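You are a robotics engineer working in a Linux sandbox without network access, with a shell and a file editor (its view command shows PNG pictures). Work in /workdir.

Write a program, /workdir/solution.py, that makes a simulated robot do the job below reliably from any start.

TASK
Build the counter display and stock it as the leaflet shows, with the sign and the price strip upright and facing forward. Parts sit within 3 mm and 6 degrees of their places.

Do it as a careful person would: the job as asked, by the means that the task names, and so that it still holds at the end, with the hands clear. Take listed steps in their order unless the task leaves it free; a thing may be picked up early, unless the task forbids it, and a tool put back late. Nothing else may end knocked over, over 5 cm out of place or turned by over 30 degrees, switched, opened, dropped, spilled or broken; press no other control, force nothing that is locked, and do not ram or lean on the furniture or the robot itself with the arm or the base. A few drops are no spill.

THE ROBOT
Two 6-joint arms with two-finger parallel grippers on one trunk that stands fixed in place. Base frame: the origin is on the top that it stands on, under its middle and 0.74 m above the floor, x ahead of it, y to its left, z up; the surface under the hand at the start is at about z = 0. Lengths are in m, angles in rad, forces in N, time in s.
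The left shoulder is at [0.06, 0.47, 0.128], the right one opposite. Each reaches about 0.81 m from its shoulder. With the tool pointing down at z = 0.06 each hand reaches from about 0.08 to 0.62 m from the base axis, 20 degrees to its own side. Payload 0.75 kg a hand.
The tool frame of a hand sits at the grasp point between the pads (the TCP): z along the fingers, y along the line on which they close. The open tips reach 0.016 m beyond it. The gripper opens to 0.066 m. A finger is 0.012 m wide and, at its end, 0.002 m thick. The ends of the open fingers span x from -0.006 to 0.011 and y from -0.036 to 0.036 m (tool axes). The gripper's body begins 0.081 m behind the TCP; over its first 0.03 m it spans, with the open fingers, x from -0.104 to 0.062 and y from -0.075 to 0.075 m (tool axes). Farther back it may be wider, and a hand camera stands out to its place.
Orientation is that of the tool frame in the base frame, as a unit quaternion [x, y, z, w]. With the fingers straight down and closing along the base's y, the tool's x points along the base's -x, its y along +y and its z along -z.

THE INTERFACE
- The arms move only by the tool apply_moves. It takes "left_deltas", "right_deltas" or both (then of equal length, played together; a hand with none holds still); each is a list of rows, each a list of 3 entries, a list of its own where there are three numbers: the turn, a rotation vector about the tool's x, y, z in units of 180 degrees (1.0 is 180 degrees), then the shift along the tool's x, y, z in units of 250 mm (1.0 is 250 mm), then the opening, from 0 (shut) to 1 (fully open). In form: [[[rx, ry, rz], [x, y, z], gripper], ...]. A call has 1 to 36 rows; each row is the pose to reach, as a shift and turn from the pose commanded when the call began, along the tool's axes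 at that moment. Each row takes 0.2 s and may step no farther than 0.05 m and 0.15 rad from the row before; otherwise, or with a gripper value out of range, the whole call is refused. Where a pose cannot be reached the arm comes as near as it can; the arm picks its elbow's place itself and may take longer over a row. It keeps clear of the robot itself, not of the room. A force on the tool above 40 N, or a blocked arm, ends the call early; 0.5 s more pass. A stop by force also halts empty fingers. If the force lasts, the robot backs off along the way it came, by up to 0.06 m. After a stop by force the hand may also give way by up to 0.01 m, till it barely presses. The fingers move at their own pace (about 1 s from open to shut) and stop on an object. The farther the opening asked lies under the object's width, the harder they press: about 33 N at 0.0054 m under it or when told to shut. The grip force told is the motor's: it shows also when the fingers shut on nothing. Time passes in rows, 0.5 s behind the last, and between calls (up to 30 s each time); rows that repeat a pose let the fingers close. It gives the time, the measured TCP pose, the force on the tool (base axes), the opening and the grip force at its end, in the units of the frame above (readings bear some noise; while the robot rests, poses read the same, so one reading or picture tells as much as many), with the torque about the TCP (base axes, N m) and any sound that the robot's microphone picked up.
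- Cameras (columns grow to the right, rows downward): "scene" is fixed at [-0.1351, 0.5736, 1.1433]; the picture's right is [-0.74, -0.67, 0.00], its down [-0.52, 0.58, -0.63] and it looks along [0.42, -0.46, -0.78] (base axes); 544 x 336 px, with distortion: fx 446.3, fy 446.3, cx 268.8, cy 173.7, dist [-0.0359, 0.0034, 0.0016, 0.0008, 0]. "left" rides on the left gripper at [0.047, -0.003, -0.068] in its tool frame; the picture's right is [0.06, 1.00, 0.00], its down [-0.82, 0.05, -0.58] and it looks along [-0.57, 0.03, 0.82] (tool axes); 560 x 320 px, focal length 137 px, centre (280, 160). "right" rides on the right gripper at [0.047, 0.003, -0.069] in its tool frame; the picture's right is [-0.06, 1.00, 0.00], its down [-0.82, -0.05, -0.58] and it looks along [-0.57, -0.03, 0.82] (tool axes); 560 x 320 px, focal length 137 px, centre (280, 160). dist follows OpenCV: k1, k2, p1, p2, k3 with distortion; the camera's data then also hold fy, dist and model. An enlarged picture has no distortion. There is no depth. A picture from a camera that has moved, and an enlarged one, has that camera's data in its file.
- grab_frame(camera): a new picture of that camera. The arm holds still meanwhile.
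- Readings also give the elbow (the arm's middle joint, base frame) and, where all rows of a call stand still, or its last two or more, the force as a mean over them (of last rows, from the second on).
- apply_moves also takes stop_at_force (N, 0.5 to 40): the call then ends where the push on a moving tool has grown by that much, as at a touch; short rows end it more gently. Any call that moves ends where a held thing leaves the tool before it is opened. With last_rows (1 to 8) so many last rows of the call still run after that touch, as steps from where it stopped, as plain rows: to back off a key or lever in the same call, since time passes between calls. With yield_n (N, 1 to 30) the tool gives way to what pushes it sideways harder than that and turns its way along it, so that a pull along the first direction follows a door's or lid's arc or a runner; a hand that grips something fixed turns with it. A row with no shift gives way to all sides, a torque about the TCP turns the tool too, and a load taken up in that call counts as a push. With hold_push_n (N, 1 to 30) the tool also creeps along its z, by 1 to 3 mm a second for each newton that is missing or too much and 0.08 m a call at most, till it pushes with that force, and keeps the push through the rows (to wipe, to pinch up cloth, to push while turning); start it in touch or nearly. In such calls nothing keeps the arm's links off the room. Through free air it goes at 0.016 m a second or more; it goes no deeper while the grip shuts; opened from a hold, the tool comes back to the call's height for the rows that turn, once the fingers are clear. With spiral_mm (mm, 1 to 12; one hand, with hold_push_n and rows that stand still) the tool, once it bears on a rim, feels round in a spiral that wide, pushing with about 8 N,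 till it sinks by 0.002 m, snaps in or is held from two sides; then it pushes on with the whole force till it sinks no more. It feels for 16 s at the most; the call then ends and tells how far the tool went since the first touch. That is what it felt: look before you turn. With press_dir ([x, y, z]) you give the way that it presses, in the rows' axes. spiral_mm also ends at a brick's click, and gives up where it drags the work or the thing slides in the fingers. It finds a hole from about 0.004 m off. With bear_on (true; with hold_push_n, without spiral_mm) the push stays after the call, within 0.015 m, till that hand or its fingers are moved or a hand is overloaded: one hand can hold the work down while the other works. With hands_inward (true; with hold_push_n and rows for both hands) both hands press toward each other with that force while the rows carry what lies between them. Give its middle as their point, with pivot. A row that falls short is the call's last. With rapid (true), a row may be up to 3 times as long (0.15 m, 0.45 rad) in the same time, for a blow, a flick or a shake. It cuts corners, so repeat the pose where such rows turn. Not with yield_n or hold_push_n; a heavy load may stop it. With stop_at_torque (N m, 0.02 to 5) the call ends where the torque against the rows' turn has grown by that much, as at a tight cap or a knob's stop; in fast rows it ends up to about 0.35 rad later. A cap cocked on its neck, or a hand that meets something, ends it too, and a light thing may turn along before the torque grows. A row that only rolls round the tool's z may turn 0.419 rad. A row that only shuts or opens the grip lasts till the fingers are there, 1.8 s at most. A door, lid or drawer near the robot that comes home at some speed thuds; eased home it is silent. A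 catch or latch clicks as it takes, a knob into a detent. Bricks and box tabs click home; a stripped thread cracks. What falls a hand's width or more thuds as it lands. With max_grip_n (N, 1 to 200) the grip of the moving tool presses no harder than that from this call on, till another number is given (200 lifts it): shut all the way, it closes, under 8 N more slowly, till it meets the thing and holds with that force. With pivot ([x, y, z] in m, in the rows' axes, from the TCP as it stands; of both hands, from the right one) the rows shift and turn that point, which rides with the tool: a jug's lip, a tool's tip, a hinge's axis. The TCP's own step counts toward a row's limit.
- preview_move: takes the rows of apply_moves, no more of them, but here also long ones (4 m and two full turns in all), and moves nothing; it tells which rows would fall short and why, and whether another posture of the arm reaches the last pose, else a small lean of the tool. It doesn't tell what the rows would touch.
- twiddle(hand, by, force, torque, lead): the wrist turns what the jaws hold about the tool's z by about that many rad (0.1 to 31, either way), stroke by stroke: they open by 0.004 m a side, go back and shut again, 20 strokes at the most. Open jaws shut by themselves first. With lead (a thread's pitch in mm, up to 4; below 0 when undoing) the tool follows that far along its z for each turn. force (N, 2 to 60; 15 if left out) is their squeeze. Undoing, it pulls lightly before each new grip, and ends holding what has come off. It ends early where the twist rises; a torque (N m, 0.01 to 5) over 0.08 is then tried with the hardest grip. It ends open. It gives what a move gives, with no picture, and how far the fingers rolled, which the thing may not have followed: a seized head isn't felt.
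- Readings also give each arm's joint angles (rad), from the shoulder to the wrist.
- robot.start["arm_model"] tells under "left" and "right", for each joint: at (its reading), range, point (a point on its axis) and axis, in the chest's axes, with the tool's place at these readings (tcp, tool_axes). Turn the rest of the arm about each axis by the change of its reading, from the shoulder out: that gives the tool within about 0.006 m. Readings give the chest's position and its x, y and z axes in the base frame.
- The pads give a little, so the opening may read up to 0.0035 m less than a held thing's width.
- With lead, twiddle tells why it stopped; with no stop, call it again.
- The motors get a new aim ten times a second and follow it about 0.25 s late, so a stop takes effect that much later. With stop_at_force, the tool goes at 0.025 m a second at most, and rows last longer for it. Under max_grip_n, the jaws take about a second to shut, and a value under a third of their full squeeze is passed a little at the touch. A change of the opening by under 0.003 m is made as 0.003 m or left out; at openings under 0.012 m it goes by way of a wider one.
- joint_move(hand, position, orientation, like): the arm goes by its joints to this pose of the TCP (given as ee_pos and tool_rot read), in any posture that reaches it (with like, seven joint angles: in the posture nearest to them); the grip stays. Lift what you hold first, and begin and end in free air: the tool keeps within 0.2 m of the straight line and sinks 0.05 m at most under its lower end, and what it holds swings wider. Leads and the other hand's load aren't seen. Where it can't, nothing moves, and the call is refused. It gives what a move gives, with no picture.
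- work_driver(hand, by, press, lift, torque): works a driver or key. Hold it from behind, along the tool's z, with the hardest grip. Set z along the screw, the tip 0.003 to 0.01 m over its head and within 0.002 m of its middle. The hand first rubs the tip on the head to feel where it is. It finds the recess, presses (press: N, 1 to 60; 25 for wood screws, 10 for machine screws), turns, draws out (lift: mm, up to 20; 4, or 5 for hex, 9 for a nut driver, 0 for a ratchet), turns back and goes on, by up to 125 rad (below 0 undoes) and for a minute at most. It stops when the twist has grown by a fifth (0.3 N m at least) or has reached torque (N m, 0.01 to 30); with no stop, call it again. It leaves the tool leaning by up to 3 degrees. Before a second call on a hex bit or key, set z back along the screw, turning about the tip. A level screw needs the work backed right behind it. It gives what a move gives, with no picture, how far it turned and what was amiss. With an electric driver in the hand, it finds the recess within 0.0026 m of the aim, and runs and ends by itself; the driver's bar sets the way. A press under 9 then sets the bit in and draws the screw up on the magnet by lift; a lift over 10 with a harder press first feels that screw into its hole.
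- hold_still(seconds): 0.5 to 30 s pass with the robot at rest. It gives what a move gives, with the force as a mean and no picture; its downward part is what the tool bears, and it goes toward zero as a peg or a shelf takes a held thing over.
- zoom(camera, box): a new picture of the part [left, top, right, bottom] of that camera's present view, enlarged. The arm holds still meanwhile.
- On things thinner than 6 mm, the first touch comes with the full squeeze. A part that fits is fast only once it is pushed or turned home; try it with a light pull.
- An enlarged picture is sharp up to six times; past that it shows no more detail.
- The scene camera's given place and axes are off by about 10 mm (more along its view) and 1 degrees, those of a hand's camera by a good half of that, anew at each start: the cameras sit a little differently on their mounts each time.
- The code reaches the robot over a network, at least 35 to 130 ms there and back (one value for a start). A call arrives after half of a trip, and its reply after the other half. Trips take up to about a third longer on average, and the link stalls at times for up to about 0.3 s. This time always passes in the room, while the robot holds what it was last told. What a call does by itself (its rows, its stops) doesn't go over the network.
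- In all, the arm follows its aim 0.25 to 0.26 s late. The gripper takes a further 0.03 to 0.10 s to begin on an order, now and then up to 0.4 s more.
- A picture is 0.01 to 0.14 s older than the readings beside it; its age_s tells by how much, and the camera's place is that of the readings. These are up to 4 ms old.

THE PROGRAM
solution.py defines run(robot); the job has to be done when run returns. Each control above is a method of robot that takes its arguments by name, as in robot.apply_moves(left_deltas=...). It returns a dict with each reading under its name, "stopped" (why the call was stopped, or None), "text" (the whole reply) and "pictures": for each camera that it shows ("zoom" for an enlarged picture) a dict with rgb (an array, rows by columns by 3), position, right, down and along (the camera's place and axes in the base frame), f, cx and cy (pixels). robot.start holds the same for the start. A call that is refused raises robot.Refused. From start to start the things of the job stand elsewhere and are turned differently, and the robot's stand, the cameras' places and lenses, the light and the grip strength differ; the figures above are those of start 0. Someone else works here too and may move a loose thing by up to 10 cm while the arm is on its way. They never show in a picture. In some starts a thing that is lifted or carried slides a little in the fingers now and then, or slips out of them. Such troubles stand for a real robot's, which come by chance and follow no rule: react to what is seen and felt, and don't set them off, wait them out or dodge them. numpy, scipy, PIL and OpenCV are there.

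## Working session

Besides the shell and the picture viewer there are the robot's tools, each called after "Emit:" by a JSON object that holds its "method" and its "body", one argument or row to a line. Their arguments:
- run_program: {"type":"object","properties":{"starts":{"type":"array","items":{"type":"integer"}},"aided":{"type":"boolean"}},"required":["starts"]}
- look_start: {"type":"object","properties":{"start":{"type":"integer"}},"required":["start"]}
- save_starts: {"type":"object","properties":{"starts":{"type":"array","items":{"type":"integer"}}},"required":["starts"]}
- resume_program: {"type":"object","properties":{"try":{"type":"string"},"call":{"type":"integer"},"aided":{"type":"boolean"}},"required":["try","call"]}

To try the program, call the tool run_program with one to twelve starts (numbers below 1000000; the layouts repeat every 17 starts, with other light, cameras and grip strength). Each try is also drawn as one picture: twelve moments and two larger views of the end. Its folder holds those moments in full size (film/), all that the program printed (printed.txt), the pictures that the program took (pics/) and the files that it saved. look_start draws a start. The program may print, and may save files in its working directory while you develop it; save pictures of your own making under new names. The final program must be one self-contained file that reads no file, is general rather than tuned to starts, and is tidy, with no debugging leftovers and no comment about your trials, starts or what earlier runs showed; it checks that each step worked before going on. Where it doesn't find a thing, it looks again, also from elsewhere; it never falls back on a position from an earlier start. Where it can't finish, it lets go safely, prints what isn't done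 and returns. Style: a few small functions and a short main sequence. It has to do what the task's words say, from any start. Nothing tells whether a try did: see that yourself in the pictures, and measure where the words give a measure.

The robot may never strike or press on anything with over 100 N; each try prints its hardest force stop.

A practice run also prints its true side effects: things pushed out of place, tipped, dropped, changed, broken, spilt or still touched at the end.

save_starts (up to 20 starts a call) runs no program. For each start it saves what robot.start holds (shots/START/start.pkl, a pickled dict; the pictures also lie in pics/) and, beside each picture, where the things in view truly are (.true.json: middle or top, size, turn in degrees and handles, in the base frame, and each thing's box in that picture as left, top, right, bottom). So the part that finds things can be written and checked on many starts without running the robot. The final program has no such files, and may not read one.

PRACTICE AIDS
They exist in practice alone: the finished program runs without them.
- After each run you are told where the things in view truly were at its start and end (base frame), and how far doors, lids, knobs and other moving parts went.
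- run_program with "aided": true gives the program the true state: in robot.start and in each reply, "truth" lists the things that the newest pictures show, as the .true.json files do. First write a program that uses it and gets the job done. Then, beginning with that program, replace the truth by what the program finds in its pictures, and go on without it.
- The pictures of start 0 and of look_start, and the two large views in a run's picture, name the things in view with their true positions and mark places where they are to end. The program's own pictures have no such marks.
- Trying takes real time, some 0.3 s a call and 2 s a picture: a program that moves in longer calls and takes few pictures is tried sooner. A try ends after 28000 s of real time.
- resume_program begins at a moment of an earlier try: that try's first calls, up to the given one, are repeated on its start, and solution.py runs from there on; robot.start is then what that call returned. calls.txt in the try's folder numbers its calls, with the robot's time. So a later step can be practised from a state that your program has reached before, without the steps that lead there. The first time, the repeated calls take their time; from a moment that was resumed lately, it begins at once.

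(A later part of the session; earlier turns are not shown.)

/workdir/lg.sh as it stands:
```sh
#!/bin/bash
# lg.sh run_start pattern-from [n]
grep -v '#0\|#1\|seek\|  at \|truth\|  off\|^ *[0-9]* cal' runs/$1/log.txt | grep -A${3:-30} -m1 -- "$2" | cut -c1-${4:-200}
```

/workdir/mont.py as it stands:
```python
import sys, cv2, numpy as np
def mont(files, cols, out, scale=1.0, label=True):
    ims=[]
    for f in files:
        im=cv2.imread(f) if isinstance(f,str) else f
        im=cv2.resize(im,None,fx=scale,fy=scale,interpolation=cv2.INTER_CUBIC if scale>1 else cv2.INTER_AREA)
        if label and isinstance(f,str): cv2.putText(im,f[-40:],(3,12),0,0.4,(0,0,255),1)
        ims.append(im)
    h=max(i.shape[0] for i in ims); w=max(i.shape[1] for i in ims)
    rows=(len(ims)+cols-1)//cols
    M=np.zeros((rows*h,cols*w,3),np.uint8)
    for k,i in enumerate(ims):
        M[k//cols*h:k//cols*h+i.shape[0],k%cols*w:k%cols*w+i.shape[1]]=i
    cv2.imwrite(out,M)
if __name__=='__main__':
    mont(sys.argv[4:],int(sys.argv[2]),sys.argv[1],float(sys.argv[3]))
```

```bash
cd /workdir && ./lg.sh 017_start3 "Trouble" 130 170
```

```text
 303 Trouble: neither arm can take the white board to its place
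 396   leaflet [ 0.168 -0.301]
 396 Trouble: neither arm can take the white board to its place
 506   leaflet [ 0.168 -0.304]
 507 == white board right 7.08 direct inf tilt 35 [ 0.  0. 13.] [0.127 0.078 0.   ]
 526 pick look 0.5 [-2.3 2.1 0.4 | 0.4 0.1 -0.4]
 528 pick look 0.48 [-0.3 -0.1 -0.1 | 0.1 0.1 0.1]
 531 grip 0.0121 [-1.2 -0.5 -0.3 | 0.2 -0.5 0.4]
 535   held 0 [1.8 0.0 0.3 | -0.1 -1.5 -0.2] white board 0.54 
 535   held 1 [1.8 0.0 0.3 | -0.1 -1.5 -0.2] white board 0.54 
 535   held 2 [1.8 0.0 0.3 | -0.1 -1.5 -0.2] white board 0.54 
 535   held 3 [1.8 0.0 0.3 | -0.1 -1.5 -0.2] white board 0.54 
 535   held 4 [1.8 0.0 0.3 | -0.1 -1.5 -0.2] white board 0.54 
 535   held 5 [0.9 -0.1 2.7 | -0.1 24.0 -0.3] white board 0.54 
 535   held 6 [-0.2 -0.3 -1.1 | -0.1 -17.4 -0.1] white board 0.22 
 535   held 7 [-3.5 -1.1 -8.5 | 0.1 -0.3 0.1] white board 0.15 
 535   held 8 [-6.7 -0.1 -0.2 | -0.1 -8.4 -0.1] white board 0.18 
 535   held 9 [11.9 -0.5 -0.8 | 0.1 13.9 0.0] white board 0.32 
 535   held 10 [-20.5 0.1 -0.3 | -0.1 -2.7 -0.3] white board 0.21 
 535   held 11 [14.8 -0.3 -1.1 | -0.1 10.0 -0.2] white board 0.27 
 542   held 0 [0.4 0.1 -0.1 | 0.2 -0.8 0.2] white board 0.49 
 542   held 1 [0.4 0.1 -0.1 | 0.2 -0.8 0.2] white board 0.49 
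 542   held 2 [0.4 0.1 -0.1 | 0.2 -0.8 0.2] white board 0.49 
 542   held 3 [0.3 0.1 -0.1 | 0.2 -0.8 0.2] white board 0.49 
 542   held 4 [0.4 0.1 -0.1 | 0.2 -0.8 0.2] white board 0.49 
 542   held 5 [-6.0 -0.0 4.6 | 0.0 28.7 0.0] white board 0.53 
 542   held 6 [0.4 0.1 -0.1 | 0.2 -0.8 0.2] white board 0.49 
 542   held 7 [1.5 -0.2 -10.7 | -0.0 -6.8 0.0] white board 0.15 
 542   held 8 [-5.6 0.2 -0.7 | 0.2 -10.9 0.1] white board 0.21 
 542   held 9 [9.6 0.2 -1.1 | 0.1 15.1 0.2] white board 0.26 
 542   held 10 [-25.3 -0.1 3.4 | 0.1 3.3 0.1] white board 0.08 
 542   held 11 [9.7 0.1 -1.2 | 0.1 15.0 0.2] white board 0.26 
 549   held 0 [0.5 -0.7 1.0 | -0.3 -0.7 0.0] white board 0.69  plinth 0.60 [0.4 -1.5 -0.0 | -0.0 -0.0 0.0] right side 0.77  left side 0.81 
 549 heights 20.0 20.6 [4.5 0.9 20.3 | -0.1 -0.4 0.2]
 552 peck [-0.5 1.3 2.1 | 0.3 0.2 -0.4] [-1.3 -0.1 -4.8 | 0.1 0.0 -0.3]
 554   held 0 [-0.2 -0.5 0.2 | 0.0 0.3 0.0] white board 0.59  plinth 0.60 [0.2 -0.2 -0.0 | -0.0 -0.0 -0.1] right side 0.50  left side 0.84 
 554   held 1 [-0.2 -0.5 0.2 | 0.0 0.3 0.0] white board 0.59 
 555   held 2 [-0.2 -0.5 0.2 | 0.0 0.2 0.0] white board 0.59 
 555   held 3 [-0.2 -0.5 0.2 | 0.0 0.3 0.0] white board 0.59 
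 555   held 4 [-0.2 -0.5 0.2 | 0.0 0.2 0.0] white board 0.59 
 555   held 5 [-3.5 -2.4 8.5 | -0.1 18.3 -0.2] white board 0.22 
 555   held 6 [-0.2 -0.5 0.2 | 0.0 0.2 0.0] white board 0.59 
 555   held 7 [0.5 1.3 -4.9 | -0.1 -8.0 -0.1] white board 0.20 
 556   held 8 [-2.1 0.2 -0.9 | 0.2 -10.0 0.3] white board 0.23 
 556   held 9 [12.5 -0.0 -1.8 | -0.0 11.5 -0.0] white board 0.19 
 556   held 10 [-24.7 -0.4 3.1 | 0.6 5.3 0.2] white board 0.07 
 556   held 11 [15.8 1.2 -5.8 | 0.4 14.0 0.7] white board 0.15 
 556 heights -0.2 0.4 [-3.5 1.5 0.1 | 0.1 0.1 0.1]
 560 peck [-0.5 0.3 0.7 | -0.3 0.1 -0.4] [-1.2 -1.3 0.6 | -0.5 0.2 -0.1]
 562 peck [-0.8 -0.8 0.6 | -0.1 0.1 0.0] [-0.7 -0.8 0.7 | -0.3 -0.5 -0.1]
 564 peck [-0.4 1.7 1.2 | 0.3 -0.0 -0.0] [-0.6 0.4 0.7 | -0.3 -0.3 0.0]
 565   held 0 [-0.1 -0.2 0.1 | 0.2 0.6 0.2] white board 0.62  plinth 0.56 [-0.0 -0.1 -0.0 | -0.0 -0.0 -0.1] right side 0.50  left side 0.85 
 565 heights 0.3 0.7 [-3.6 1.5 0.5 | -0.0 0.3 0.3]
 568   held 0 [-0.1 -0.1 -0.5 | 0.1 0.0 -0.0] white board 0.56  plinth 0.56 [0.1 0.3 -0.0 | -0.0 -0.0 0.0] right side 0.50  left side 0.88 
 568   held 1 [-0.1 -0.1 -0.5 | 0.1 0.0 -0.0] white board 0.55 
 569   held 2 [-0.1 -0.1 -0.5 | 0.1 0.0 -0.0] white board 0.55 
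 569   held 3 [-0.1 -0.1 -0.5 | 0.1 0.0 -0.0] white board 0.55 
 569   held 4 [-0.1 -0.1 -0.5 | 0.1 0.0 -0.0] white board 0.55 
 569   held 5 [-3.5 -2.2 7.7 | -0.0 18.5 -0.2] white board 0.18 
 569   held 6 [-0.1 -0.1 -0.5 | 0.1 0.0 -0.0] white board 0.55 
 569   held 7 [-0.1 -0.1 -0.5 | 0.1 0.0 -0.0] white board 0.55 
 570   held 8 [-5.9 -0.1 -0.9 | 0.0 -5.3 0.0] white board 0.22 
 570   held 9 [9.6 0.0 -1.7 | 0.1 15.4 0.0] white board 0.19 
 570   held 10 [-25.6 -0.7 3.5 | 0.2 5.4 -0.1] white board 0.07 
 570   held 11 [24.2 1.1 -9.7 | -0.2 6.8 -0.5] white board 0.16 
 570 heights 0.0 0.3 [-3.3 1.2 0.2 | 0.1 0.1 0.1]
 573 peck [-0.6 -0.9 2.6 | -0.0 -0.1 -0.1] [-0.3 -0.5 0.6 | -0.0 -0.1 0.1]
 575 peck [-0.7 -1.0 0.4 | 0.0 0.2 0.0] [-1.4 -1.2 0.5 | -0.3 -0.1 -0.1]
 578 peck [-1.8 2.2 1.2 | 0.5 0.1 0.1] [-1.5 0.2 0.7 | -0.1 -0.1 -0.1]
 579   held 0 [-0.0 -0.1 0.0 | 0.1 0.1 -0.1] white board 0.61  plinth 0.58 [-0.1 0.1 -0.0 | -0.0 -0.0 -0.0] right side 0.50  left side 0.86 
 579 heights 0.4 0.6 [-3.9 1.4 0.5 | 0.0 -0.0 -0.2]
 581   held 0 [-0.1 0.1 -0.3 | 0.2 0.2 -0.0] white board 0.51  plinth 0.54 [0.1 0.2 -0.0 | -0.0 -0.0 0.0] right side 0.50  left side 0.87 
 581   held 1 [-0.1 0.1 -0.3 | 0.2 0.3 -0.0] white board 0.51 
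 582   held 2 [-0.1 0.1 -0.3 | 0.2 0.2 -0.0] white board 0.51 
 582   held 3 [-0.1 0.1 -0.3 | 0.2 0.3 -0.0] white board 0.51 
 582   held 4 [-0.1 0.1 -0.3 | 0.2 0.2 -0.0] white board 0.51 
 582   held 5 [-3.8 -1.7 7.8 | 0.2 19.6 -0.1] white board 0.20 
 582   held 6 [-0.1 0.1 -0.3 | 0.2 0.2 -0.0] white board 0.51 
 582   held 7 [0.7 1.6 -5.0 | -0.2 -8.6 -0.2] white board 0.25 
 582   held 8 [-4.9 0.2 -0.5 | 0.2 -6.9 0.1] white board 0.22 
 582   held 9 [8.6 -0.3 -0.6 | 0.0 15.8 -0.3] white board 0.18 
 582   held 10 [-26.3 -0.3 2.5 | 0.3 2.8 -0.0] white board 0.07 
 582   held 11 [22.0 1.0 -9.0 | -0.1 10.1 -0.5] white board 0.16 
 582 heights -0.2 0.4 [-4.0 1.3 0.1 | 0.1 0.0 -0.3]
 585 peck [0.6 -0.9 4.7 | -0.1 -0.0 0.1] [0.8 -1.0 0.3 | -0.3 -0.3 -0.0]
 587 peck [0.1 0.4 1.7 | 0.3 0.1 -0.0] [-0.3 -1.3 0.3 | -0.4 -0.3 -0.1]
 589 peck [-1.1 -0.1 2.2 | 0.1 0.0 -0.1] [-1.5 -0.1 0.4 | -0.3 0.1 0.3]
 591   held 0 [-0.0 -0.1 -0.0 | 0.2 0.3 0.1] white board 0.55  plinth 0.70 [0.2 0.2 -0.0 | -0.0 -0.0 -0.1] right side 0.50  left side 0.87 
 591   held 1 [-0.0 -0.1 -0.0 | 0.2 0.3 0.1] white board 0.55 
 591   held 2 [-0.0 -0.1 -0.0 | 0.2 0.3 0.1] white board 0.55 
 591   held 3 [-0.1 -0.1 -0.0 | 0.2 0.3 0.1] white board 0.55 
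 591   held 4 [-0.0 -0.1 -0.0 | 0.2 0.3 0.1] white board 0.55 
 591   held 5 [-3.5 -2.4 8.4 | 0.2 18.4 0.0] white board 0.19 
 591   held 6 [-0.0 -0.1 -0.0 | 0.2 0.3 0.1] white board 0.55 
 591   held 7 [-0.0 2.6 -9.2 | -0.5 -0.8 -0.5] white board 0.25 
 591   held 8 [1.5 1.2 -1.9 | 0.3 -14.5 0.1] white board 0.29 
 591   held 9 [11.3 0.1 -1.3 | 0.1 13.6 -0.0] white board 0.20 
 591   held 10 [-24.4 -0.5 1.9 | 0.5 0.3 0.6] white board 0.08 
 591   held 11 [23.6 1.1 -9.0 | -0.1 8.4 -0.5] white board 0.17 
 591 heights -0.5 0.1 [-4.3 1.2 -0.2 | 0.0 0.4 0.4]
 595   held 0 [-0.2 -0.0 0.2 | 0.1 0.0 0.1] white board 0.59  plinth 0.62 [0.0 -0.1 -0.0 | -0.0 -0.0 0.1] right side 0.50  left side 0.84 
 595   held 1 [-0.2 -0.0 0.2 | 0.1 0.0 0.1] white board 0.60 
 595   held 2 [-0.1 -0.0 0.2 | 0.1 0.0 0.1] white board 0.60 
 595   held 3 [-0.2 -0.0 0.2 | 0.1 0.0 0.1] white board 0.60 
 595   held 4 [-0.1 -0.0 0.2 | 0.1 0.0 0.1] white board 0.60 
 595   held 5 [-3.5 -2.3 8.5 | -0.0 18.2 -0.1] white board 0.22 
 595   held 6 [-0.1 -0.0 0.2 | 0.1 0.0 0.1] white board 0.60 
 595   held 7 [-0.3 2.4 -6.1 | 0.1 -4.9 0.1] white board 0.22 
 596   held 8 [-2.0 0.5 -0.7 | 0.3 -10.7 0.3] white board 0.23 
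 596   held 9 [11.2 0.3 -0.8 | 0.1 12.9 -0.0] white board 0.18 
 596   held 10 [-24.4 -0.7 3.4 | 0.4 4.1 0.5] white board 0.08 
 596   held 11 [28.5 1.2 -8.3 | -0.2 -1.6 -0.4] white board 0.11 
 596 heights 0.0 0.5 [-3.6 2.1 0.2 | 0.1 0.3 0.1]
 599 peck [-0.6 0.9 2.0 | 0.3 -0.1 -0.0] [-0.2 0.1 0.8 | -0.2 -0.5 -0.1]
 601 peck [-1.0 0.4 3.8 | -0.2 0.3 -0.2] [-0.8 0.7 0.7 | -0.4 -0.2 -0.1]
 603 peck [-0.6 0.7 0.7 | -0.2 -0.1 -0.1] [-1.9 -1.4 0.7 | -0.2 0.3 -0.5]
 605   held 0 [0.1 0.1 -0.4 | 0.1 -0.0 -0.1] white board 0.59  plinth 0.55 [-0.0 -0.1 -0.0 | -0.0 -0.0 0.0] right side 0.50  left side 0.92 
 605   held 1 [0.1 0.1 -0.4 | 0.1 -0.0 -0.1] white board 0.59 
 605   held 2 [0.1 0.1 -0.4 | 0.1 -0.0 -0.1] white board 0.59 
 605   held 3 [0.1 0.1 -0.4 | 0.1 -0.0 -0.1] white board 0.59 
 606   held 4 [0.1 0.1 -0.4 | 0.1 -0.0 -0.1] white board 0.59 
 606   held 5 [-3.2 -1.9 7.8 | 0.1 18.2 -0.2] white board 0.18 
 606   held 6 [0.1 0.1 -0.4 | 0.1 -0.0 -0.1] white board 0.59 
 606   held 7 [0.2 -0.7 -4.5 | -2.4 -1.6 -0.0] white board 0.30 
 606   held 8 [1.4 1.2 -2.4 | 0.1 -14.0 -0.1] white board 0.27 
 606   held 9 [12.3 0.5 -1.6 | 0.1 11.7 -0.2] white board 0.20 
 607   held 10 [-24.3 -0.4 1.2 | 0.5 -1.2 0.6] white board 0.09 
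 607   held 11 [19.2 0.8 -5.8 | -0.1 8.6 -0.5] white board 0.13 
 607 heights -0.0 0.5 [-4.3 0.1 0.2 | 0.1 0.3 -0.6]
 611   held 0 [0.1 -0.0 0.3 | 0.2 -0.1 -0.0] white board 0.62  plinth 0.57 [-0.2 -0.2 -0.0 | -0.0 -0.0 -0.1] right side 0.50  left side 0.92 
 611 heights 0.3 0.3 [-4.3 -0.3 0.3 | -0.0 -0.0 -0.6]
```

```bash
cd /workdir && cat > lg.sh <<'E'
#!/bin/bash
# lg.sh run_start pattern-from [n] [width]
grep -v '#0\|#1\|seek\|  at \|truth\|  off\|^ *[0-9]* cal\|held [1-9]' runs/$1/log.txt | sed 's/right side/R/g; s/left side/L/g; s/white board/W/g; s/green board/G/g; s/price strip/strip/g; s/plinth/P/g' | grep -A${3:-30} -m1 -- "$2" | cut -c1-${4:-170}
E
./lg.sh 017_start3 "W does not go in" 100
```

```text
 620 Trouble: the W does not go in
 678   leaflet [ 0.176 -0.313]
 678 Trouble: the W can not be set down as it is held
 734   leaflet [ 0.171 -0.314]
 752   held 0 [0.4 1.7 -1.7 | -0.3 -0.9 -0.1] W 0.53 
 764   held 0 [1.3 -0.6 0.9 | -0.2 -0.3 0.2] W 0.76  P 0.89 [0.7 -1.6 -0.0 | 0.0 -0.0 0.3] R 0.73  L 0.50 
 764 heights 20.6 23.9 [4.4 -4.6 22.3 | -0.8 -0.1 0.2]
 766 peck [-0.1 -0.2 3.8 | 0.0 0.1 0.0] [-1.4 -0.2 -3.7 | 0.3 0.2 -0.1]
 768   held 0 [0.1 -0.3 0.5 | -0.1 -0.1 -0.1] W 0.55  P 0.92 [0.5 0.1 -0.0 | -0.0 -0.0 -0.1] R 0.83  L 0.50 
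 769 heights 0.9 1.5 [-3.1 0.9 1.2 | -0.1 0.0 0.0]
 772 peck [-1.3 -3.3 4.0 | -0.2 -0.0 -0.1] [-1.5 -2.8 0.3 | -0.5 -0.1 -0.2]
 774 peck [-0.1 -0.5 3.8 | -0.0 0.0 -0.3] [-0.6 -0.9 0.3 | -0.4 0.0 -0.2]
 776 peck [-2.6 -3.1 3.4 | -0.4 0.1 0.3] [-2.4 -2.7 0.1 | -0.8 -0.1 0.1]
 778   held 0 [-0.2 -0.2 0.2 | 0.5 0.3 0.3] W 0.52  P 0.92 [0.2 -0.1 -0.0 | -0.0 -0.0 -0.0] R 0.78  L 0.50 
 780 heights 0.6 1.8 [-4.3 -1.5 1.2 | -0.2 0.3 0.4]
 782   held 0 [0.1 -0.1 0.1 | 0.1 -0.1 0.2] W 0.53  P 0.94 [-0.0 0.0 -0.0 | -0.0 -0.0 -0.0] R 0.85  L 0.50 
 785 heights 0.7 1.8 [-4.0 -1.6 1.2 | -0.3 -0.1 0.3]
 788 peck [0.7 -2.6 3.5 | -0.1 -0.0 -0.5] [0.7 -1.9 0.3 | -0.3 -0.2 -0.2]
 790 peck [-3.0 -3.8 5.4 | -0.3 0.4 -0.3] [-1.2 -1.5 0.3 | -0.5 -0.0 -0.5]
 792 peck [-2.1 -3.5 4.1 | -0.4 0.5 0.0] [-0.8 -1.9 0.3 | -0.6 -0.0 0.1]
 793   held 0 [-0.0 0.0 -0.3 | 0.3 -0.1 -0.0] W 0.54  P 0.84 [-0.1 0.1 -0.0 | -0.0 -0.0 -0.1] R 0.80  L 0.50 
 794 heights 0.6 1.7 [-2.7 -0.4 1.1 | -0.2 -0.0 0.1]
 797   held 0 [0.0 0.0 0.1 | 0.1 -0.1 0.1] W 0.56  P 0.84 [0.1 0.1 -0.0 | -0.0 -0.0 0.0] R 0.82  L 0.50 
 798 heights 0.7 1.6 [-2.6 -0.4 1.1 | -0.2 -0.1 0.1]
 801 peck [0.1 -0.4 1.8 | 0.1 -0.1 -0.1] [-0.3 -0.7 0.3 | -0.2 0.1 -0.1]
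 803 peck [-2.4 -4.9 4.0 | -0.6 0.3 -0.0] [-2.0 -3.7 0.4 | -0.7 0.0 -0.2]
 805 peck [-0.4 -0.2 1.3 | 0.3 -0.0 0.2] [-0.5 -0.5 0.2 | -0.3 -0.1 0.2]
 806   held 0 [0.2 0.1 0.0 | 0.1 -0.1 -0.2] W 0.55  P 0.87 [0.0 0.1 -0.0 | 0.0 -0.0 0.1] R 0.80  L 0.50 
 807 heights 0.8 1.7 [-2.3 1.0 1.2 | -0.2 -0.2 -0.0]
 810   held 0 [-0.2 -0.1 -0.1 | 0.1 0.2 0.0] W 0.53  P 0.84 [-0.2 -0.0 -0.0 | -0.0 -0.0 -0.0] R 0.79  L 0.50 
 812 heights 0.7 1.6 [-2.3 0.8 1.2 | -0.2 -0.1 -0.1]
 819 left 0.55 [-1.7 1.1 1.1 | -0.4 -0.1 -0.1]
 819 Trouble: neither arm can take the W to its place
 925   leaflet [ 0.167 -0.306]
 925 == G right 1.66 direct 1.66 tilt -15 [ 0.  0. 11.] None
 939 pick look 0.87 [-2.0 -0.1 0.6 | 0.1 -0.0 -0.1]
 940 pick look 0.85 [-0.4 -0.1 0.2 | 0.0 -0.0 0.0]
 942 grip 0.0473 [0.4 -1.2 0.5 | 0.1 0.2 -0.2]
 944   held 0 [0.1 -0.1 -0.0 | -0.3 -0.2 -0.4] G 0.92 
 951   held 0 [-0.0 0.5 -0.6 | 0.2 0.2 0.1] G 0.88 
 963   held 0 [0.0 -0.5 0.6 | -0.2 0.0 0.1] G 0.86  P 0.76 [0.4 -0.2 -0.0 | -0.0 0.0 -0.2] R 0.83  L 0.84 
 963 heights 14.7 16.5 [6.0 0.5 15.6 | 0.4 -0.2 0.2]
 968 peck [-2.0 -2.4 4.8 | -0.5 -0.0 -0.3] [0.9 0.2 -4.8 | -0.1 -0.2 0.0]
 971   held 0 [-0.1 0.0 -0.2 | 0.2 0.3 0.1] G 0.78  P 0.74 [-0.0 0.1 -0.0 | -0.0 0.0 0.0] R 0.73  L 0.90 
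 971 heights -0.4 0.4 [-1.0 0.7 -0.0 | 0.1 0.5 0.1]
 977 left 0.84 [1.2 -0.4 0.4 | -0.1 -0.4 0.1]
 978 == strip left 0.0 direct 0.0 tilt 0 [ 0.  0. 34.] None
 988 pick look 0.98 [0.3 -0.6 0.0 | -0.0 0.0 -0.2]
 989 pick look 0.98 [0.1 0.3 0.0 | -0.0 -0.0 -0.0]
 991 grip 0.0029 [0.3 -0.8 0.8 | 0.2 -0.1 0.1]
 993   held 0 [0.0 -0.1 0.3 | 0.1 0.0 -0.2] strip 0.97 
 999   held 0 [0.0 0.0 0.5 | 0.7 0.0 -0.3] strip 0.97 
1010   held 0 [0.2 -0.1 -1.5 | -0.6 0.1 0.2] strip 0.97  P 0.76 [0.3 0.4 0.0 | -0.0 0.0 -0.0] R 0.82  L 0.83  G 0.90 
1010 heights 17.5 18.3 [-3.4 0.7 17.9 | -0.3 0.2 0.3]
1013 peck [0.3 -0.4 4.0 | -0.0 0.1 -0.2] [1.5 -1.0 0.1 | -0.5 -0.3 -0.1]
1015 peck [-1.4 -0.5 3.9 | 0.1 0.2 0.3] [-0.1 -0.7 -3.4 | -0.2 -0.1 -0.2]
1019   held 0 [-0.0 -1.6 -0.4 | -4.1 -0.0 -0.1] strip 0.93  P 0.59 [0.0 -0.3 0.0 | -0.0 0.0 0.1] R 0.69  L 0.86  G 0.88 
1019 heights -0.4 13.7 [0.2 -1.2 6.6 | -4.5 -0.2 -0.1]
1022 peck [-0.9 0.6 2.0 | 0.3 0.2 0.0] [0.2 -0.8 -3.1 | -0.3 -0.0 0.0]
1026   held 0 [-0.2 -0.4 -0.3 | -2.5 0.3 -0.2] strip 0.93  P 0.59 [-0.1 -0.3 0.0 | -0.0 -0.0 0.0] R 0.72  L 0.86  G 0.84 
1026 heights 4.1 12.7 [0.3 -0.5 8.4 | -2.7 0.2 -0.3]
1029 peck [-0.1 0.2 3.7 | -0.0 0.0 -0.2] [0.4 -1.1 0.2 | -0.4 -0.3 -0.2]
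1031 peck [-1.6 -0.7 3.0 | -0.1 0.2 0.3] [-0.7 -0.6 -4.0 | -0.5 -0.1 0.0]
1036   held 0 [0.1 -2.5 0.3 | -3.8 -0.3 0.1] strip 0.95  P 0.55 [-0.1 0.0 0.0 | -0.0 0.0 0.1] R 0.75  L 0.85  G 0.86 
1036 heights 1.0 13.1 [0.2 -2.5 7.1 | -3.9 -0.3 -0.1]
1039 peck [0.2 0.7 2.2 | -0.1 -0.1 -0.2] [-0.4 -0.4 -3.1 | -0.3 -0.1 -0.1]
1043   held 0 [0.2 -4.1 1.5 | -3.7 -0.2 -0.0] strip 0.96  P 0.55 [-0.2 0.3 0.0 | -0.0 0.0 -0.1] R 0.78  L 0.79  G 0.92 
1043 heights 2.1 14.5 [0.3 -5.7 8.3 | -4.0 -0.2 0.1]
1046 peck [-0.6 -1.2 2.9 | -0.1 -0.0 0.2] [-0.0 0.2 -3.3 | -0.1 -0.1 -0.0]
1050   held 0 [0.2 0.5 -1.6 | -4.5 -0.1 0.0] strip 0.95  P 0.54 [0.4 -0.2 0.0 | -0.0 0.0 0.2] R 0.78  L 0.84  G 0.94 
1050 heights -1.6 12.2 [0.2 1.4 5.3 | -4.4 -0.1 -0.2]
1054 peck [0.6 0.2 2.0 | -0.1 -0.1 0.0] [1.1 -0.8 0.2 | -0.4 -0.2 -0.0]
1056 peck [-0.6 1.5 1.6 | 0.2 0.1 0.1] [0.1 -0.3 -0.1 | -0.2 -0.2 0.2]
1059 peck [-2.2 0.8 1.3 | 0.1 0.2 0.3] [-1.1 -0.2 -0.1 | -0.3 -0.0 0.0]
1062   held 0 [-0.0 -2.8 2.0 | 0.6 0.4 0.3] strip 0.97  P 0.64 [0.0 0.3 0.0 | -0.0 0.0 -0.3] R 0.68  L 0.74  G 0.82 
1062 heights 14.2 15.1 [-0.8 -3.3 14.7 | 0.3 0.3 0.5]
1066 peck [-1.2 1.1 0.1 | 0.3 0.3 -0.1] [0.0 0.5 -3.6 | -0.0 -0.1 0.1]
1070   held 0 [0.2 5.3 -1.7 | 5.2 -0.4 -0.0] strip 0.94  P 0.53 [-0.0 -0.2 0.0 | -0.0 0.0 0.2] R 0.76  L 0.75  G 0.84 
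1070 heights -1.8 13.7 [0.3 5.4 5.9 | 4.9 -0.5 -0.2]
1074 peck [-0.9 -1.2 2.3 | 0.1 0.1 0.2] [0.0 -1.5 -3.2 | -0.3 -0.0 0.1]
1078   held 0 [0.2 -0.9 -0.7 | -3.3 -0.1 -0.0] strip 0.92  P 0.53 [0.4 -0.6 0.0 | -0.0 0.0 0.5] R 0.72  L 0.85  G 0.90 
1078 heights 1.0 12.3 [0.1 -0.1 6.6 | -3.6 -0.2 -0.5]
1081 peck [0.7 -1.1 3.2 | -0.1 0.2 0.1] [0.4 -2.0 -0.9 | -0.4 -0.3 -0.1]
1084 peck [-0.6 0.4 2.1 | 0.3 0.2 -0.1] [-0.4 0.4 -3.1 | 0.0 -0.0 0.1]
1088   held 0 [0.2 -2.0 0.1 | -3.4 -0.0 -0.3] strip 0.92  P 0.53 [0.0 -0.1 0.0 | -0.0 0.0 0.1] R 0.76  L 0.84  G 0.87 
1088 heights 1.2 12.3 [0.4 -1.3 6.8 | -3.5 -0.2 -0.3]
1091 peck [-1.0 -0.4 2.4 | -0.0 0.0 0.2] [-0.6 -0.8 -0.8 | -0.2 -0.4 -0.2]
1094 peck [-1.4 -2.0 3.3 | -0.1 -0.0 -0.3] [-1.7 -2.1 -0.9 | -0.4 0.0 -0.0]
1096 peck [0.8 1.5 2.1 | 0.3 0.1 -0.1] [1.8 0.6 -0.9 | -0.0 -0.2 -0.0]
1096 Trouble: the strip does not go in
1179   leaflet [ 0.165 -0.304]
1195   held 0 [-0.4 -2.9 0.0 | -2.9 -0.2 -0.0] strip 0.98 
1208   held 0 [-0.3 0.4 2.4 | 2.8 0.3 0.2] strip 0.97  P 0.51 [-0.7 -0.5 -0.0 | -0.0 -0.0 0.2] R 0.51  L 0.69  G 0.83 
1208 heights 20.3 28.5 [-0.6 2.3 24.4 | 2.6 0.2 0.2]
1211 peck [-0.8 0.9 0.1 | 0.1 0.3 0.2] [-0.6 0.3 -3.8 | -0.0 -0.1 -0.1]
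1215   held 0 [0.5 2.4 -2.9 | 3.8 -1.1 0.2] strip 0.80  P 0.58 [-0.5 -1.1 -0.0 | 0.0 0.0 0.1] R 0.58  L 0.61  G 0.91 
1215 heights -1.0 10.0 [1.2 3.2 4.5 | 3.5 -1.3 0.2]
1218 peck [0.2 1.4 3.2 | -0.1 0.2 0.1] [1.4 -0.7 0.6 | -0.6 -0.2 0.1]
1220 peck [0.8 0.7 1.7 | 0.2 0.1 -0.1] [1.1 -0.7 -3.4 | 0.0 -0.1 -0.0]
1225   held 0 [0.3 -0.6 0.2 | -0.4 -0.7 0.0] strip 0.91  P 0.58 [-0.2 -0.4 -0.0 | 0.0 0.0 -0.0] R 0.69  L 0.53  G 0.92 
1225 heights 4.5 6.4 [0.9 -0.7 5.4 | -0.6 -0.6 0.1]
```

```bash
cd /workdir && ./lg.sh 017_start7 "== sign" 95 150
```

```text
 643 == sign left 0.28 direct 0.28 tilt -40 [ 0.  0. 76.] None
 655 pick look 0.9 [0.5 -4.1 0.0 | -0.0 0.0 0.1]
 656 pick look 0.98 [-0.2 -0.1 0.0 | -0.0 -0.0 0.0]
 657 grip 0.0031 [-0.3 -0.1 0.5 | 0.1 -0.2 0.3]
 660   held 0 [-0.0 -3.4 -0.9 | -2.6 -0.0 0.1] sign 0.96 
 665   held 0 [0.0 0.9 -0.4 | 0.7 0.0 -0.1] sign 0.94 
 682   held 0 [1.1 7.2 2.5 | 1.6 -0.8 0.0] sign 0.97  P 0.44 [-1.3 0.3 0.0 | -0.0 -0.0 0.0] R 0.58  L 0.72  W 0.94  G 0.75  strip 0.94 
 682 heights 48.6 55.5 [0.3 8.0 52.1 | 1.7 -0.9 0.1]
 687 peck [0.1 0.6 5.1 | -0.0 -0.0 -0.0] [0.5 -1.3 -2.0 | -0.3 0.0 0.2]
 693   held 0 [0.3 -2.3 0.4 | -1.5 -0.2 0.0] sign 0.94  P 0.56 [-0.2 1.3 0.0 | -0.0 -0.0 -0.0] R 0.65  L 0.73  W 0.95  G 0.74  strip 0.75 
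 693 heights 0.3 9.2 [0.9 -9.8 4.7 | -2.2 -0.5 0.0]
 697 peck [1.3 1.2 1.6 | 0.1 -0.2 -0.1] [1.5 -0.2 -3.3 | -0.2 -0.3 0.0]
 703   held 0 [0.2 0.1 0.2 | 0.1 -0.1 0.2] sign 0.73  P 0.56 [0.4 -1.1 0.0 | 0.0 -0.0 0.0] R 0.58  L 0.60  W 0.95  G 0.74  strip 0.78 
 703 heights 1.1 1.4 [0.9 3.5 1.2 | -0.0 -0.5 0.1]
 707 peck [1.2 1.5 3.9 | 0.1 -0.1 0.2] [1.7 -2.0 -1.4 | -0.8 -0.3 0.3]
 709 peck [1.5 1.1 2.5 | 0.3 -0.1 0.1] [1.6 -0.6 -1.0 | -0.3 -0.5 0.2]
 712 peck [-0.7 0.7 1.6 | 0.1 -0.1 -0.2] [1.2 -1.3 -1.3 | -0.5 -0.4 -0.1]
 714   held 0 [0.4 -0.1 0.1 | 0.1 -0.4 0.2] sign 0.68  P 0.59 [-0.0 -1.5 0.0 | 0.0 -0.0 0.1] R 0.71  L 0.61  W 0.91  G 0.71  strip 0.75 
 714 heights -0.7 0.9 [1.1 3.9 0.1 | -0.4 -0.7 -0.0]
 719   held 0 [-0.3 -2.1 0.1 | -0.1 0.3 -0.1] sign 0.63  P 0.55 [0.4 -1.6 0.0 | 0.0 -0.0 0.0] R 0.62  L 0.58  W 0.95  G 0.73  strip 0.73 
 719 heights 1.0 1.3 [0.7 3.6 1.2 | -0.1 -0.0 0.0]
 722 peck [1.4 0.9 3.5 | 0.1 0.1 0.1] [1.8 -2.0 -1.3 | -0.6 -0.2 0.1]
 724 peck [1.6 0.2 -0.3 | 0.2 -0.1 0.2] [1.5 -0.3 -1.2 | -0.3 -0.7 0.2]
 726 peck [0.9 1.6 1.7 | 0.0 -0.3 0.1] [1.4 -2.0 -1.3 | -0.9 -0.4 0.4]
 729   held 0 [0.4 2.1 -0.2 | 0.6 -0.4 -0.4] sign 0.97  P 0.60 [-0.4 1.6 0.0 | 0.0 -0.0 -0.0] R 0.64  L 0.84  W 0.95  G 0.71  strip 0.75 
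 729 heights -0.7 0.4 [1.6 -2.9 -0.1 | -0.3 -0.7 -0.0]
 734   held 0 [0.2 0.7 -0.0 | 0.1 -0.4 -0.1] sign 0.83  P 0.46 [-0.1 3.2 0.0 | -0.0 -0.0 -0.2] R 0.66  L 0.72  W 0.89  G 0.73  strip 0.63 
 734 heights 0.1 0.3 [1.5 -4.8 0.2 | -0.0 -0.6 0.1]
 738 peck [1.7 3.8 0.2 | 0.2 -0.2 0.0] [2.4 -0.4 -0.6 | -0.7 -0.7 0.2]
 741 peck [1.3 0.8 3.6 | 0.1 -0.4 0.1] [2.4 -1.8 -0.2 | -0.5 -0.7 -0.0]
 744 peck [1.6 0.2 4.1 | 0.0 -0.2 -0.2] [2.5 -2.0 -0.6 | -0.7 -0.4 -0.0]
 746   held 0 [0.1 0.7 0.3 | 0.5 0.2 0.2] sign 0.70  P 0.58 [0.3 -2.0 0.0 | 0.0 -0.0 0.1] R 0.75  L 0.76  W 0.94  G 0.74  strip 0.73 
 746 heights -0.4 0.5 [1.9 4.2 0.0 | -0.2 -0.1 0.0]
 754   held 0 [0.1 -0.3 -0.2 | -0.0 0.1 0.0] sign 0.71  P 0.58 [-0.2 -1.3 0.0 | 0.0 -0.0 0.0] R 0.72  L 0.62  W 0.88  G 0.70  strip 0.76 
 754 heights -0.2 1.1 [1.8 4.0 0.5 | -0.3 -0.0 0.0]
 758 peck [1.0 2.0 3.9 | 0.1 -0.2 0.1] [2.0 -0.3 -1.3 | -0.5 -0.6 0.0]
 760 peck [-0.4 1.2 2.9 | 0.2 -0.1 -0.3] [1.5 -1.1 -1.2 | -0.4 -0.6 -0.3]
 763 peck [-0.4 1.3 0.9 | 0.1 -0.1 -0.1] [1.6 -0.5 -1.4 | -0.8 -0.6 0.2]
 766   held 0 [0.2 0.3 0.3 | 0.3 -0.2 -0.1] sign 0.93  P 0.55 [-0.1 -0.8 0.0 | 0.0 -0.0 0.1] R 0.67  L 0.67  W 0.95  G 0.68  strip 0.75 
 766 heights -0.8 1.0 [1.3 3.4 0.1 | -0.5 -0.7 -0.0]
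 770 Trouble: the sign does not go in
 851   leaflet [ 0.181 -0.337]
 860   held 0 [-0.1 -6.4 -5.0 | -4.8 0.1 0.3] sign 0.98 
 874   held 0 [-1.4 -1.7 -0.3 | 1.2 1.4 -0.0] sign 0.81  P 0.39 [4.1 -0.7 0.0 | 0.0 0.0 -0.3] R 0.39  L 0.27  W 0.63  G 0.57  strip 0.48 
 874 heights 47.5 51.6 [-4.8 -0.6 49.6 | 1.0 1.5 0.2]
 877 peck [-0.7 -1.2 -0.7 | 0.4 0.5 -0.0] [-1.7 -0.3 -4.8 | -0.1 0.3 -0.1]
 885   held 0 [0.3 0.1 0.5 | -0.1 -0.1 0.3] sign 0.90  P 0.26 [1.4 -1.1 0.0 | 0.0 0.0 -0.9] R 0.23  L 0.20  W 0.82  G 0.91  strip 0.42 
 885 heights -1.6 -1.2 [-4.6 2.2 -1.4 | -0.1 0.3 1.4]
 889 peck [-3.0 -1.2 3.4 | -0.0 0.3 0.2] [-2.6 -3.9 -2.5 | -0.4 0.5 0.4]
 894   held 0 [0.0 0.5 1.1 | 0.5 0.1 0.3] sign 0.76  P 0.09 [1.6 -0.5 0.0 | 0.0 0.0 -0.6] R 0.37  L 0.13  W 0.82  G 0.91  strip 0.58 
 894 heights 1.9 3.8 [-5.6 -0.4 2.8 | 0.5 0.3 0.8]
 898 peck [-3.5 -2.8 4.9 | -0.1 0.2 -0.0] [-4.2 -2.9 -4.9 | -0.1 0.7 -0.0]
 903   held 0 [0.1 -1.8 -1.6 | -1.4 0.1 0.2] sign 0.95  P 0.19 [1.7 -0.3 0.0 | 0.0 0.0 -0.5] R 0.50  L 0.39  W 0.90  G 0.93  strip 0.59 
 903 heights -7.5 -1.6 [-8.4 -2.7 -4.6 | -1.5 0.6 0.7]
 907 peck [-4.3 -2.2 2.1 | -0.3 0.8 0.2] [-2.5 -2.7 -2.0 | -0.4 0.4 0.4]
 910 peck [-0.3 -1.3 2.3 | 0.2 -0.2 -0.5] [-2.4 -2.0 -1.8 | -0.4 0.3 0.1]
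 914 peck [-1.8 -1.4 3.8 | -0.1 0.3 -0.0] [-1.6 -1.2 -1.4 | -0.3 0.1 0.2]
 916   held 0 [-0.2 -1.5 -2.3 | -0.9 0.2 0.0] sign 0.97  P 0.04 [3.3 -0.6 0.0 | 0.0 0.0 -0.2] R 0.24  L 0.15  W 0.90  G 0.89  strip 0.65 
 916 heights -7.3 -3.0 [-6.2 -1.1 -5.2 | -1.1 0.4 0.4]
 922   held 0 [-0.1 1.3 3.1 | 1.0 0.5 -0.3] sign 0.94  P 0.06 [0.9 0.4 0.0 | 0.0 0.0 0.1] R 0.52  L 0.31  W 0.95  G 0.86  strip 0.62 
 922 heights -1.5 2.9 [-4.8 -0.9 0.7 | 1.1 1.1 -0.3]
 925 peck [-4.5 -1.7 -2.4 | 0.4 0.9 0.0] [-3.3 -2.8 -2.4 | -0.3 0.4 -0.0]
 928   held 0 [-0.8 0.7 1.7 | 0.6 0.9 -0.3] sign 0.97  P 0.15 [0.4 0.2 0.0 | 0.0 0.0 -0.1] R 0.49  L 0.35  W 0.93  G 0.84  strip 0.63 
 928 heights 0.2 1.7 [-5.2 -1.8 1.0 | 0.3 1.3 -0.1]
 933 peck [-2.9 -2.0 -1.4 | 0.2 0.5 0.3] [-3.3 -3.4 -1.3 | -0.2 0.3 -0.1]
 936 peck [-3.5 -2.4 5.7 | 0.0 0.2 -0.3] [-3.5 -5.3 -2.0 | -0.5 0.7 0.1]
 939 peck [-3.0 -1.8 1.8 | 0.3 0.2 -0.7] [-3.2 -4.7 1.0 | -0.6 0.2 -0.0]
 942   held 0 [-0.9 1.1 -0.4 | 0.9 0.2 -0.0] sign 0.86  P 0.17 [0.9 -0.0 0.0 | 0.0 0.0 0.1] R 0.55  L 0.29  W 0.91  G 0.91  strip 0.67 
 942 heights 1.5 2.9 [-5.2 -3.3 2.2 | 0.3 0.4 -0.2]
 947   held 0 [-0.5 1.2 1.2 | 0.7 0.2 0.1] sign 0.90  P 0.14 [-0.4 0.3 0.0 | 0.0 0.0 0.0] R 0.57  L 0.32  W 0.93  G 0.93  strip 0.64 
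 947 heights 2.4 4.5 [-4.9 -2.7 3.5 | 0.5 0.4 -0.2]
 951 peck [-1.2 -3.7 4.7 | -0.1 -0.1 -0.1] [-2.1 -4.2 2.6 | -0.6 -0.1 -0.1]
 954 peck [-2.1 -2.7 2.4 | -0.1 0.5 0.3] [-1.2 -5.4 -2.8 | -0.6 0.5 0.1]
 959   held 0 [-0.3 1.5 1.1 | 1.0 -0.4 0.3] sign 0.93  P 0.30 [1.3 1.1 0.0 | -0.0 0.0 0.6] R 0.56  L 0.15  W 0.91  G 0.97  strip 0.59 
 959 heights 1.5 4.4 [-4.8 -1.3 2.9 | 0.7 -0.3 -0.2]
 963 peck [-3.8 -2.0 0.3 | 0.2 0.3 -0.3] [-3.1 -2.2 0.7 | -0.3 0.1 0.1]
 967 peck [-1.7 -2.6 1.6 | -0.1 0.4 0.2] [-1.2 -3.2 1.4 | -0.4 0.1 0.3]
 969 peck [-0.6 -2.5 1.8 | -0.1 -0.1 -0.3] [-1.0 -3.7 1.1 | -0.5 0.2 -0.0]
 969 Trouble: the sign does not go in
1042   leaflet [ 0.169 -0.329]
1054   held 0 [-0.2 -1.2 -4.1 | -0.9 -0.3 -0.6] sign 0.92 
1063   held 0 [-0.3 4.5 2.9 | 0.8 0.0 -0.1] sign 0.98  P 0.49 [-0.2 -0.8 -0.0 | -0.0 -0.0 0.4] R 0.50  L 0.39  W 0.16  G 0.11  strip 0.18 
1063 Trouble: the sign or the display is not where it should be
1142   leaflet [ 0.182 -0.328]
1155   held 0 [0.1 -2.2 -0.4 | -1.7 0.0 0.0] sign 0.97 
1172   held 0 [0.4 2.5 6.0 | 2.5 -0.3 -0.2] sign 0.98  P 0.48 [-3.0 2.5 -0.0 | -0.0 -0.0 0.1] R 0.58  L 0.54  W 0.34  G 0.74  strip 0.91 
1172 heights 42.8 54.8 [6.6 -0.3 48.8 | 3.0 -0.2 -0.7]
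1177 peck [2.1 0.5 6.1 | -0.1 -1.0 -0.1] [2.1 0.3 -4.5 | -0.1 -0.4 -0.1]
1183   held 0 [0.1 18.0 3.1 | 14.4 -0.6 -0.9] sign 0.76  P 0.52 [0.3 2.5 -0.0 | -0.0 -0.0 -0.0] R 0.63  L 0.49  W 0.47  G 0.68  strip 0.78 
1183 heights 0.2 47.4 [3.7 3.5 23.8 | 11.8 -2.1 -0.7]
1187 peck [0.7 0.9 1.6 | 0.4 -0.1 -0.1] [1.0 0.2 -3.3 | -0.1 -0.1 0.0]
1192   held 0 [0.0 8.3 2.2 | 7.0 -0.1 1.1] sign 0.92  P 0.22 [1.0 -4.3 -0.0 | 0.0 -0.0 -0.2] R 0.41  L 0.39  W 0.78  G 0.71  strip 0.89 
1192 heights 30.3 44.3 [0.1 8.3 37.3 | 3.5 -2.4 1.2]
1196 peck [0.1 -0.4 3.0 | 0.1 -0.5 -0.0] [0.5 0.6 -4.9 | -0.1 -0.2 0.1]
1201   held 0 [0.1 -1.5 -0.3 | -0.3 -0.0 0.3] sign 0.97  P 0.43 [-0.2 -0.1 -0.0 | 0.0 -0.0 0.2] R 0.61  L 0.63  W 0.93  G 0.70  strip 0.80 
1201 heights 2.5 5.7 [0.5 -2.4 4.1 | -0.8 -0.3 0.1]
```

```bash
cd /workdir && grep -A40 -m1 "== sign" runs/017_start7/log.txt | grep '#\|heights' | cut -c1-100; cat show.py
```

```text
 655       #041pick
 656       #042pick
 660       #043fit
 665       #044fit
 682       #045fit
 682 heights 48.6 55.5 [0.3 8.0 52.1 | 1.7 -0.9 0.1]
 693       #046fit
 693 heights 0.3 9.2 [0.9 -9.8 4.7 | -2.2 -0.5 0.0]
 703       #047fit
 703 heights 1.1 1.4 [0.9 3.5 1.2 | -0.0 -0.5 0.1]
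 714       #048fit
 714 heights -0.7 0.9 [1.1 3.9 0.1 | -0.4 -0.7 -0.0]
 719       #049fit
 719 heights 1.0 1.3 [0.7 3.6 1.2 | -0.1 -0.0 0.0]
 729       #050fit
 729 heights -0.7 0.4 [1.6 -2.9 -0.1 | -0.3 -0.7 -0.0]
 734       #051fit
 734 heights 0.1 0.3 [1.5 -4.8 0.2 | -0.0 -0.6 0.1]
"""python3 - run pattern... < show.py : draws the saved fits into tmp/show.jpg"""
import sys
exec(open('off.py').read())
ims=[]
for pat in sys.argv[2:]:
    st,pat=pat.split(':') if ':' in pat else ('',pat)
    pat,sel=pat.split('.') if '.' in pat else (pat,None)
    path=sorted(glob.glob('runs/%s%s/%s*.pkl'%(sys.argv[1],st,pat)))[0]
    c,views,sought=load(path)
    for k,v in enumerate(views):
        if sel and str(k) not in sel: continue
        im=dev_draw(c,v,sought or c.bodies()); cv2.putText(im,'%s:%s.%d'%(st,pat,k),(5,30),0,1,(255,0,255),2); ims.append(im)
cols=2 if len(ims)<7 else 3
while len(ims)%cols: ims.append(ims[0]*0)
im=np.vstack([np.hstack(ims[k:k+cols]) for k in range(0,len(ims),cols)])
sc=min(1,1600/im.shape[1],1400/im.shape[0])
cv2.imwrite('tmp/show.jpg',cv2.resize(im,None,fx=sc,fy=sc,interpolation=cv2.INTER_AREA))
```

```bash
cd /workdir && python3 - 017_start 7:047 7:051 < show.py
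```

```text
(no output)
```

View /workdir/tmp/show.jpg

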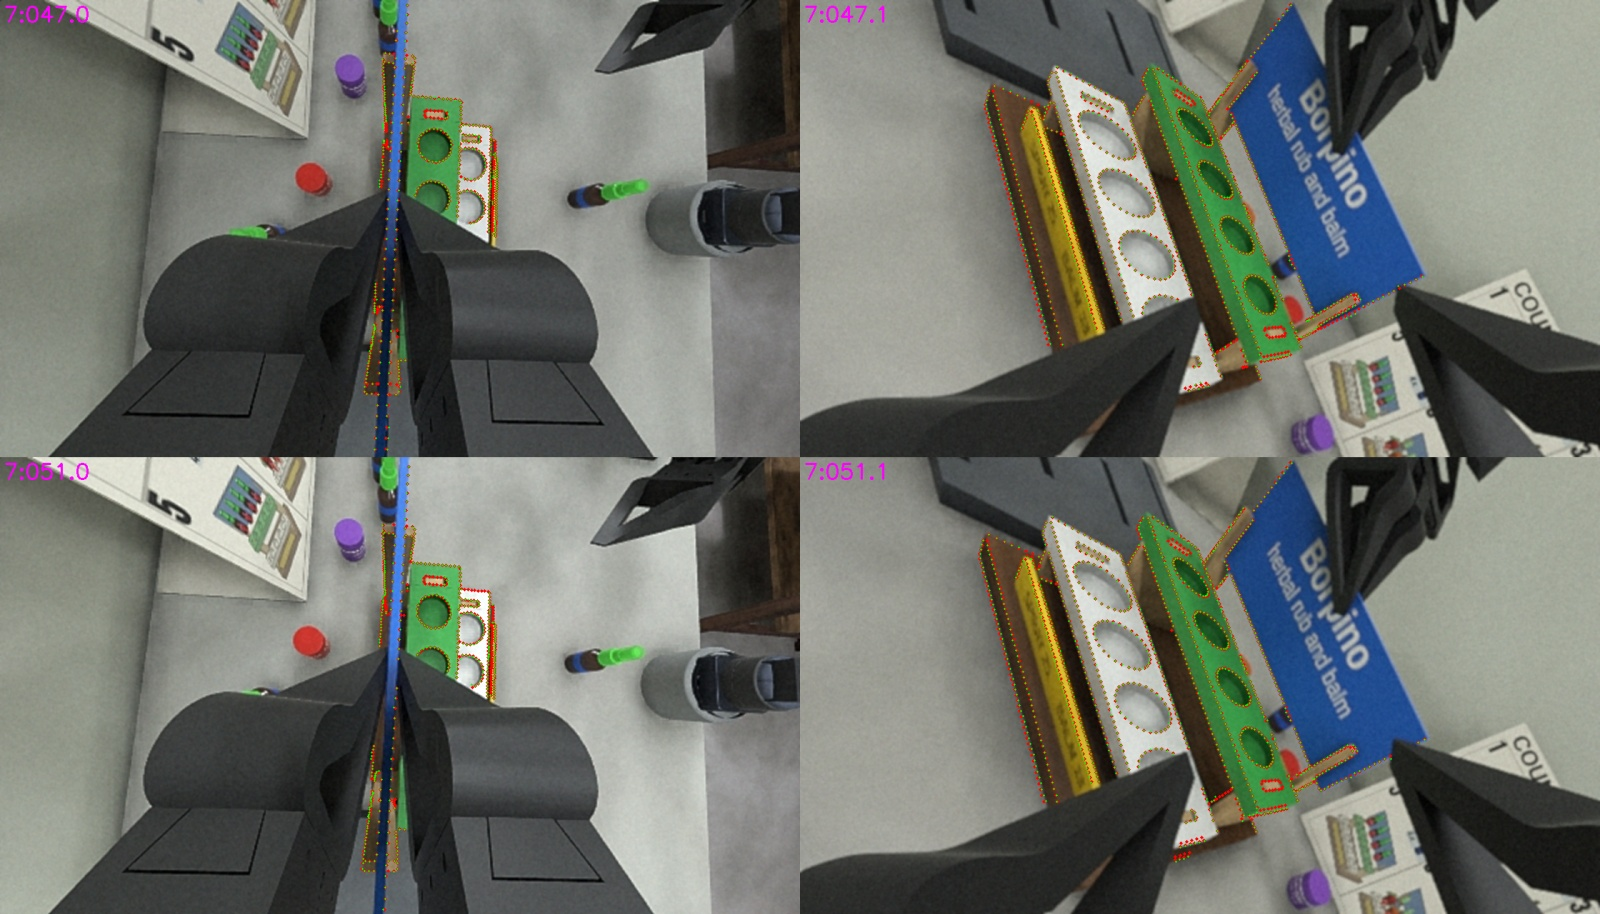

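```bash
cd /workdir && cat off.py; grep "leaflet" runs/017_start8/log.txt; ls runs/017_start8 | tail -12; ls runs/017_start8/film
```

```text
"""offline helpers: exec(open('off.py').read())"""
import glob,json,time
from mont import mont
exec(open('solution.py').read())
class Stub:
    def __init__(s): s.plinth=Body(None,PLINTH); s.things=parts_of_display()
    bodies=Cell.bodies
def load(path):
    d=pickle.load(open(glob.glob(path)[0],'rb')); c=Stub(); all_=[c.plinth,*c.things]
    for b,T in zip(all_,d['poses']): b.put(T)
    cams={}; views=[]
    for v in d['views']:
        views.append(View(dict(rgb=cv2.imdecode(v['png'],1),f=v['f'],cx=v['c'][0],cy=v['c'][1]),cams.setdefault(v['cam'],Body(v['T'])),v['white'],v['balls']))
    return c,views,[all_[k] for k in d['sought']]
def rectify(v,F,ur,vr,res,grid=0.005):
    us=np.arange(ur[0],ur[1],res); vs=np.arange(vr[1],vr[0],-res)
    X=apply(F,np.stack(np.broadcast_arrays(us[None,:],0,vs[:,None]),-1)); uv=(v.project(X)[0]-0.5).astype(np.float32)
    im=cv2.remap(v.rgb,uv[...,0],uv[...,1],cv2.INTER_CUBIC)[...,::-1].copy(); g=im.copy()
    for u in np.arange(np.ceil(ur[0]/grid)*grid,ur[1],grid):
        x=int(round((u-ur[0])/res)); cv2.line(g,(x,0),(x,len(vs)),(255,0,0),1); cv2.putText(im,'%d'%round(u*1000),(x+2,12),0,0.4,(0,0,255),1)
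    for w in np.arange(np.ceil(vr[0]/grid)*grid,vr[1],grid):
        y=int(round((vr[1]-w)/res)); cv2.line(g,(0,y),(len(us),y),(255,0,0),1); cv2.putText(im,'%d'%round(w*1000),(2,y-2),0,0.4,(0,0,255),1)
    return cv2.addWeighted(im,0.75,g,0.25,0)
def load_survey(path):
    d=pickle.load(open(glob.glob(path)[0],'rb')); c,views,_=load(path)
    for t in c.things: t.put(None)
    c.truth=d['truth']; c.bases=d['base']
    P=[t for t in c.truth if t['name']=='display plinth'][0]
    c.W=c.plinth.T @ inv(pose((*P['centre'][:2], 0), rz((P['yaw'] + 90) * DEG)))
    return c,views
 205   leaflet [ 0.189 -0.322]
082fit.pkl
083fit.pkl
084pick.pkl
085pick.pkl
calls.txt
dev.pkl
film
film.png
log.txt
pics
printed.txt
solution.py
00_0s.png
01_27s.png
02_81s.png
03_107s.png
04_141s.png
05_218s.png
06_283s.png
07_409s.png
08_507s.png
09_628s.png
10_868s.png
11_948s.png
```

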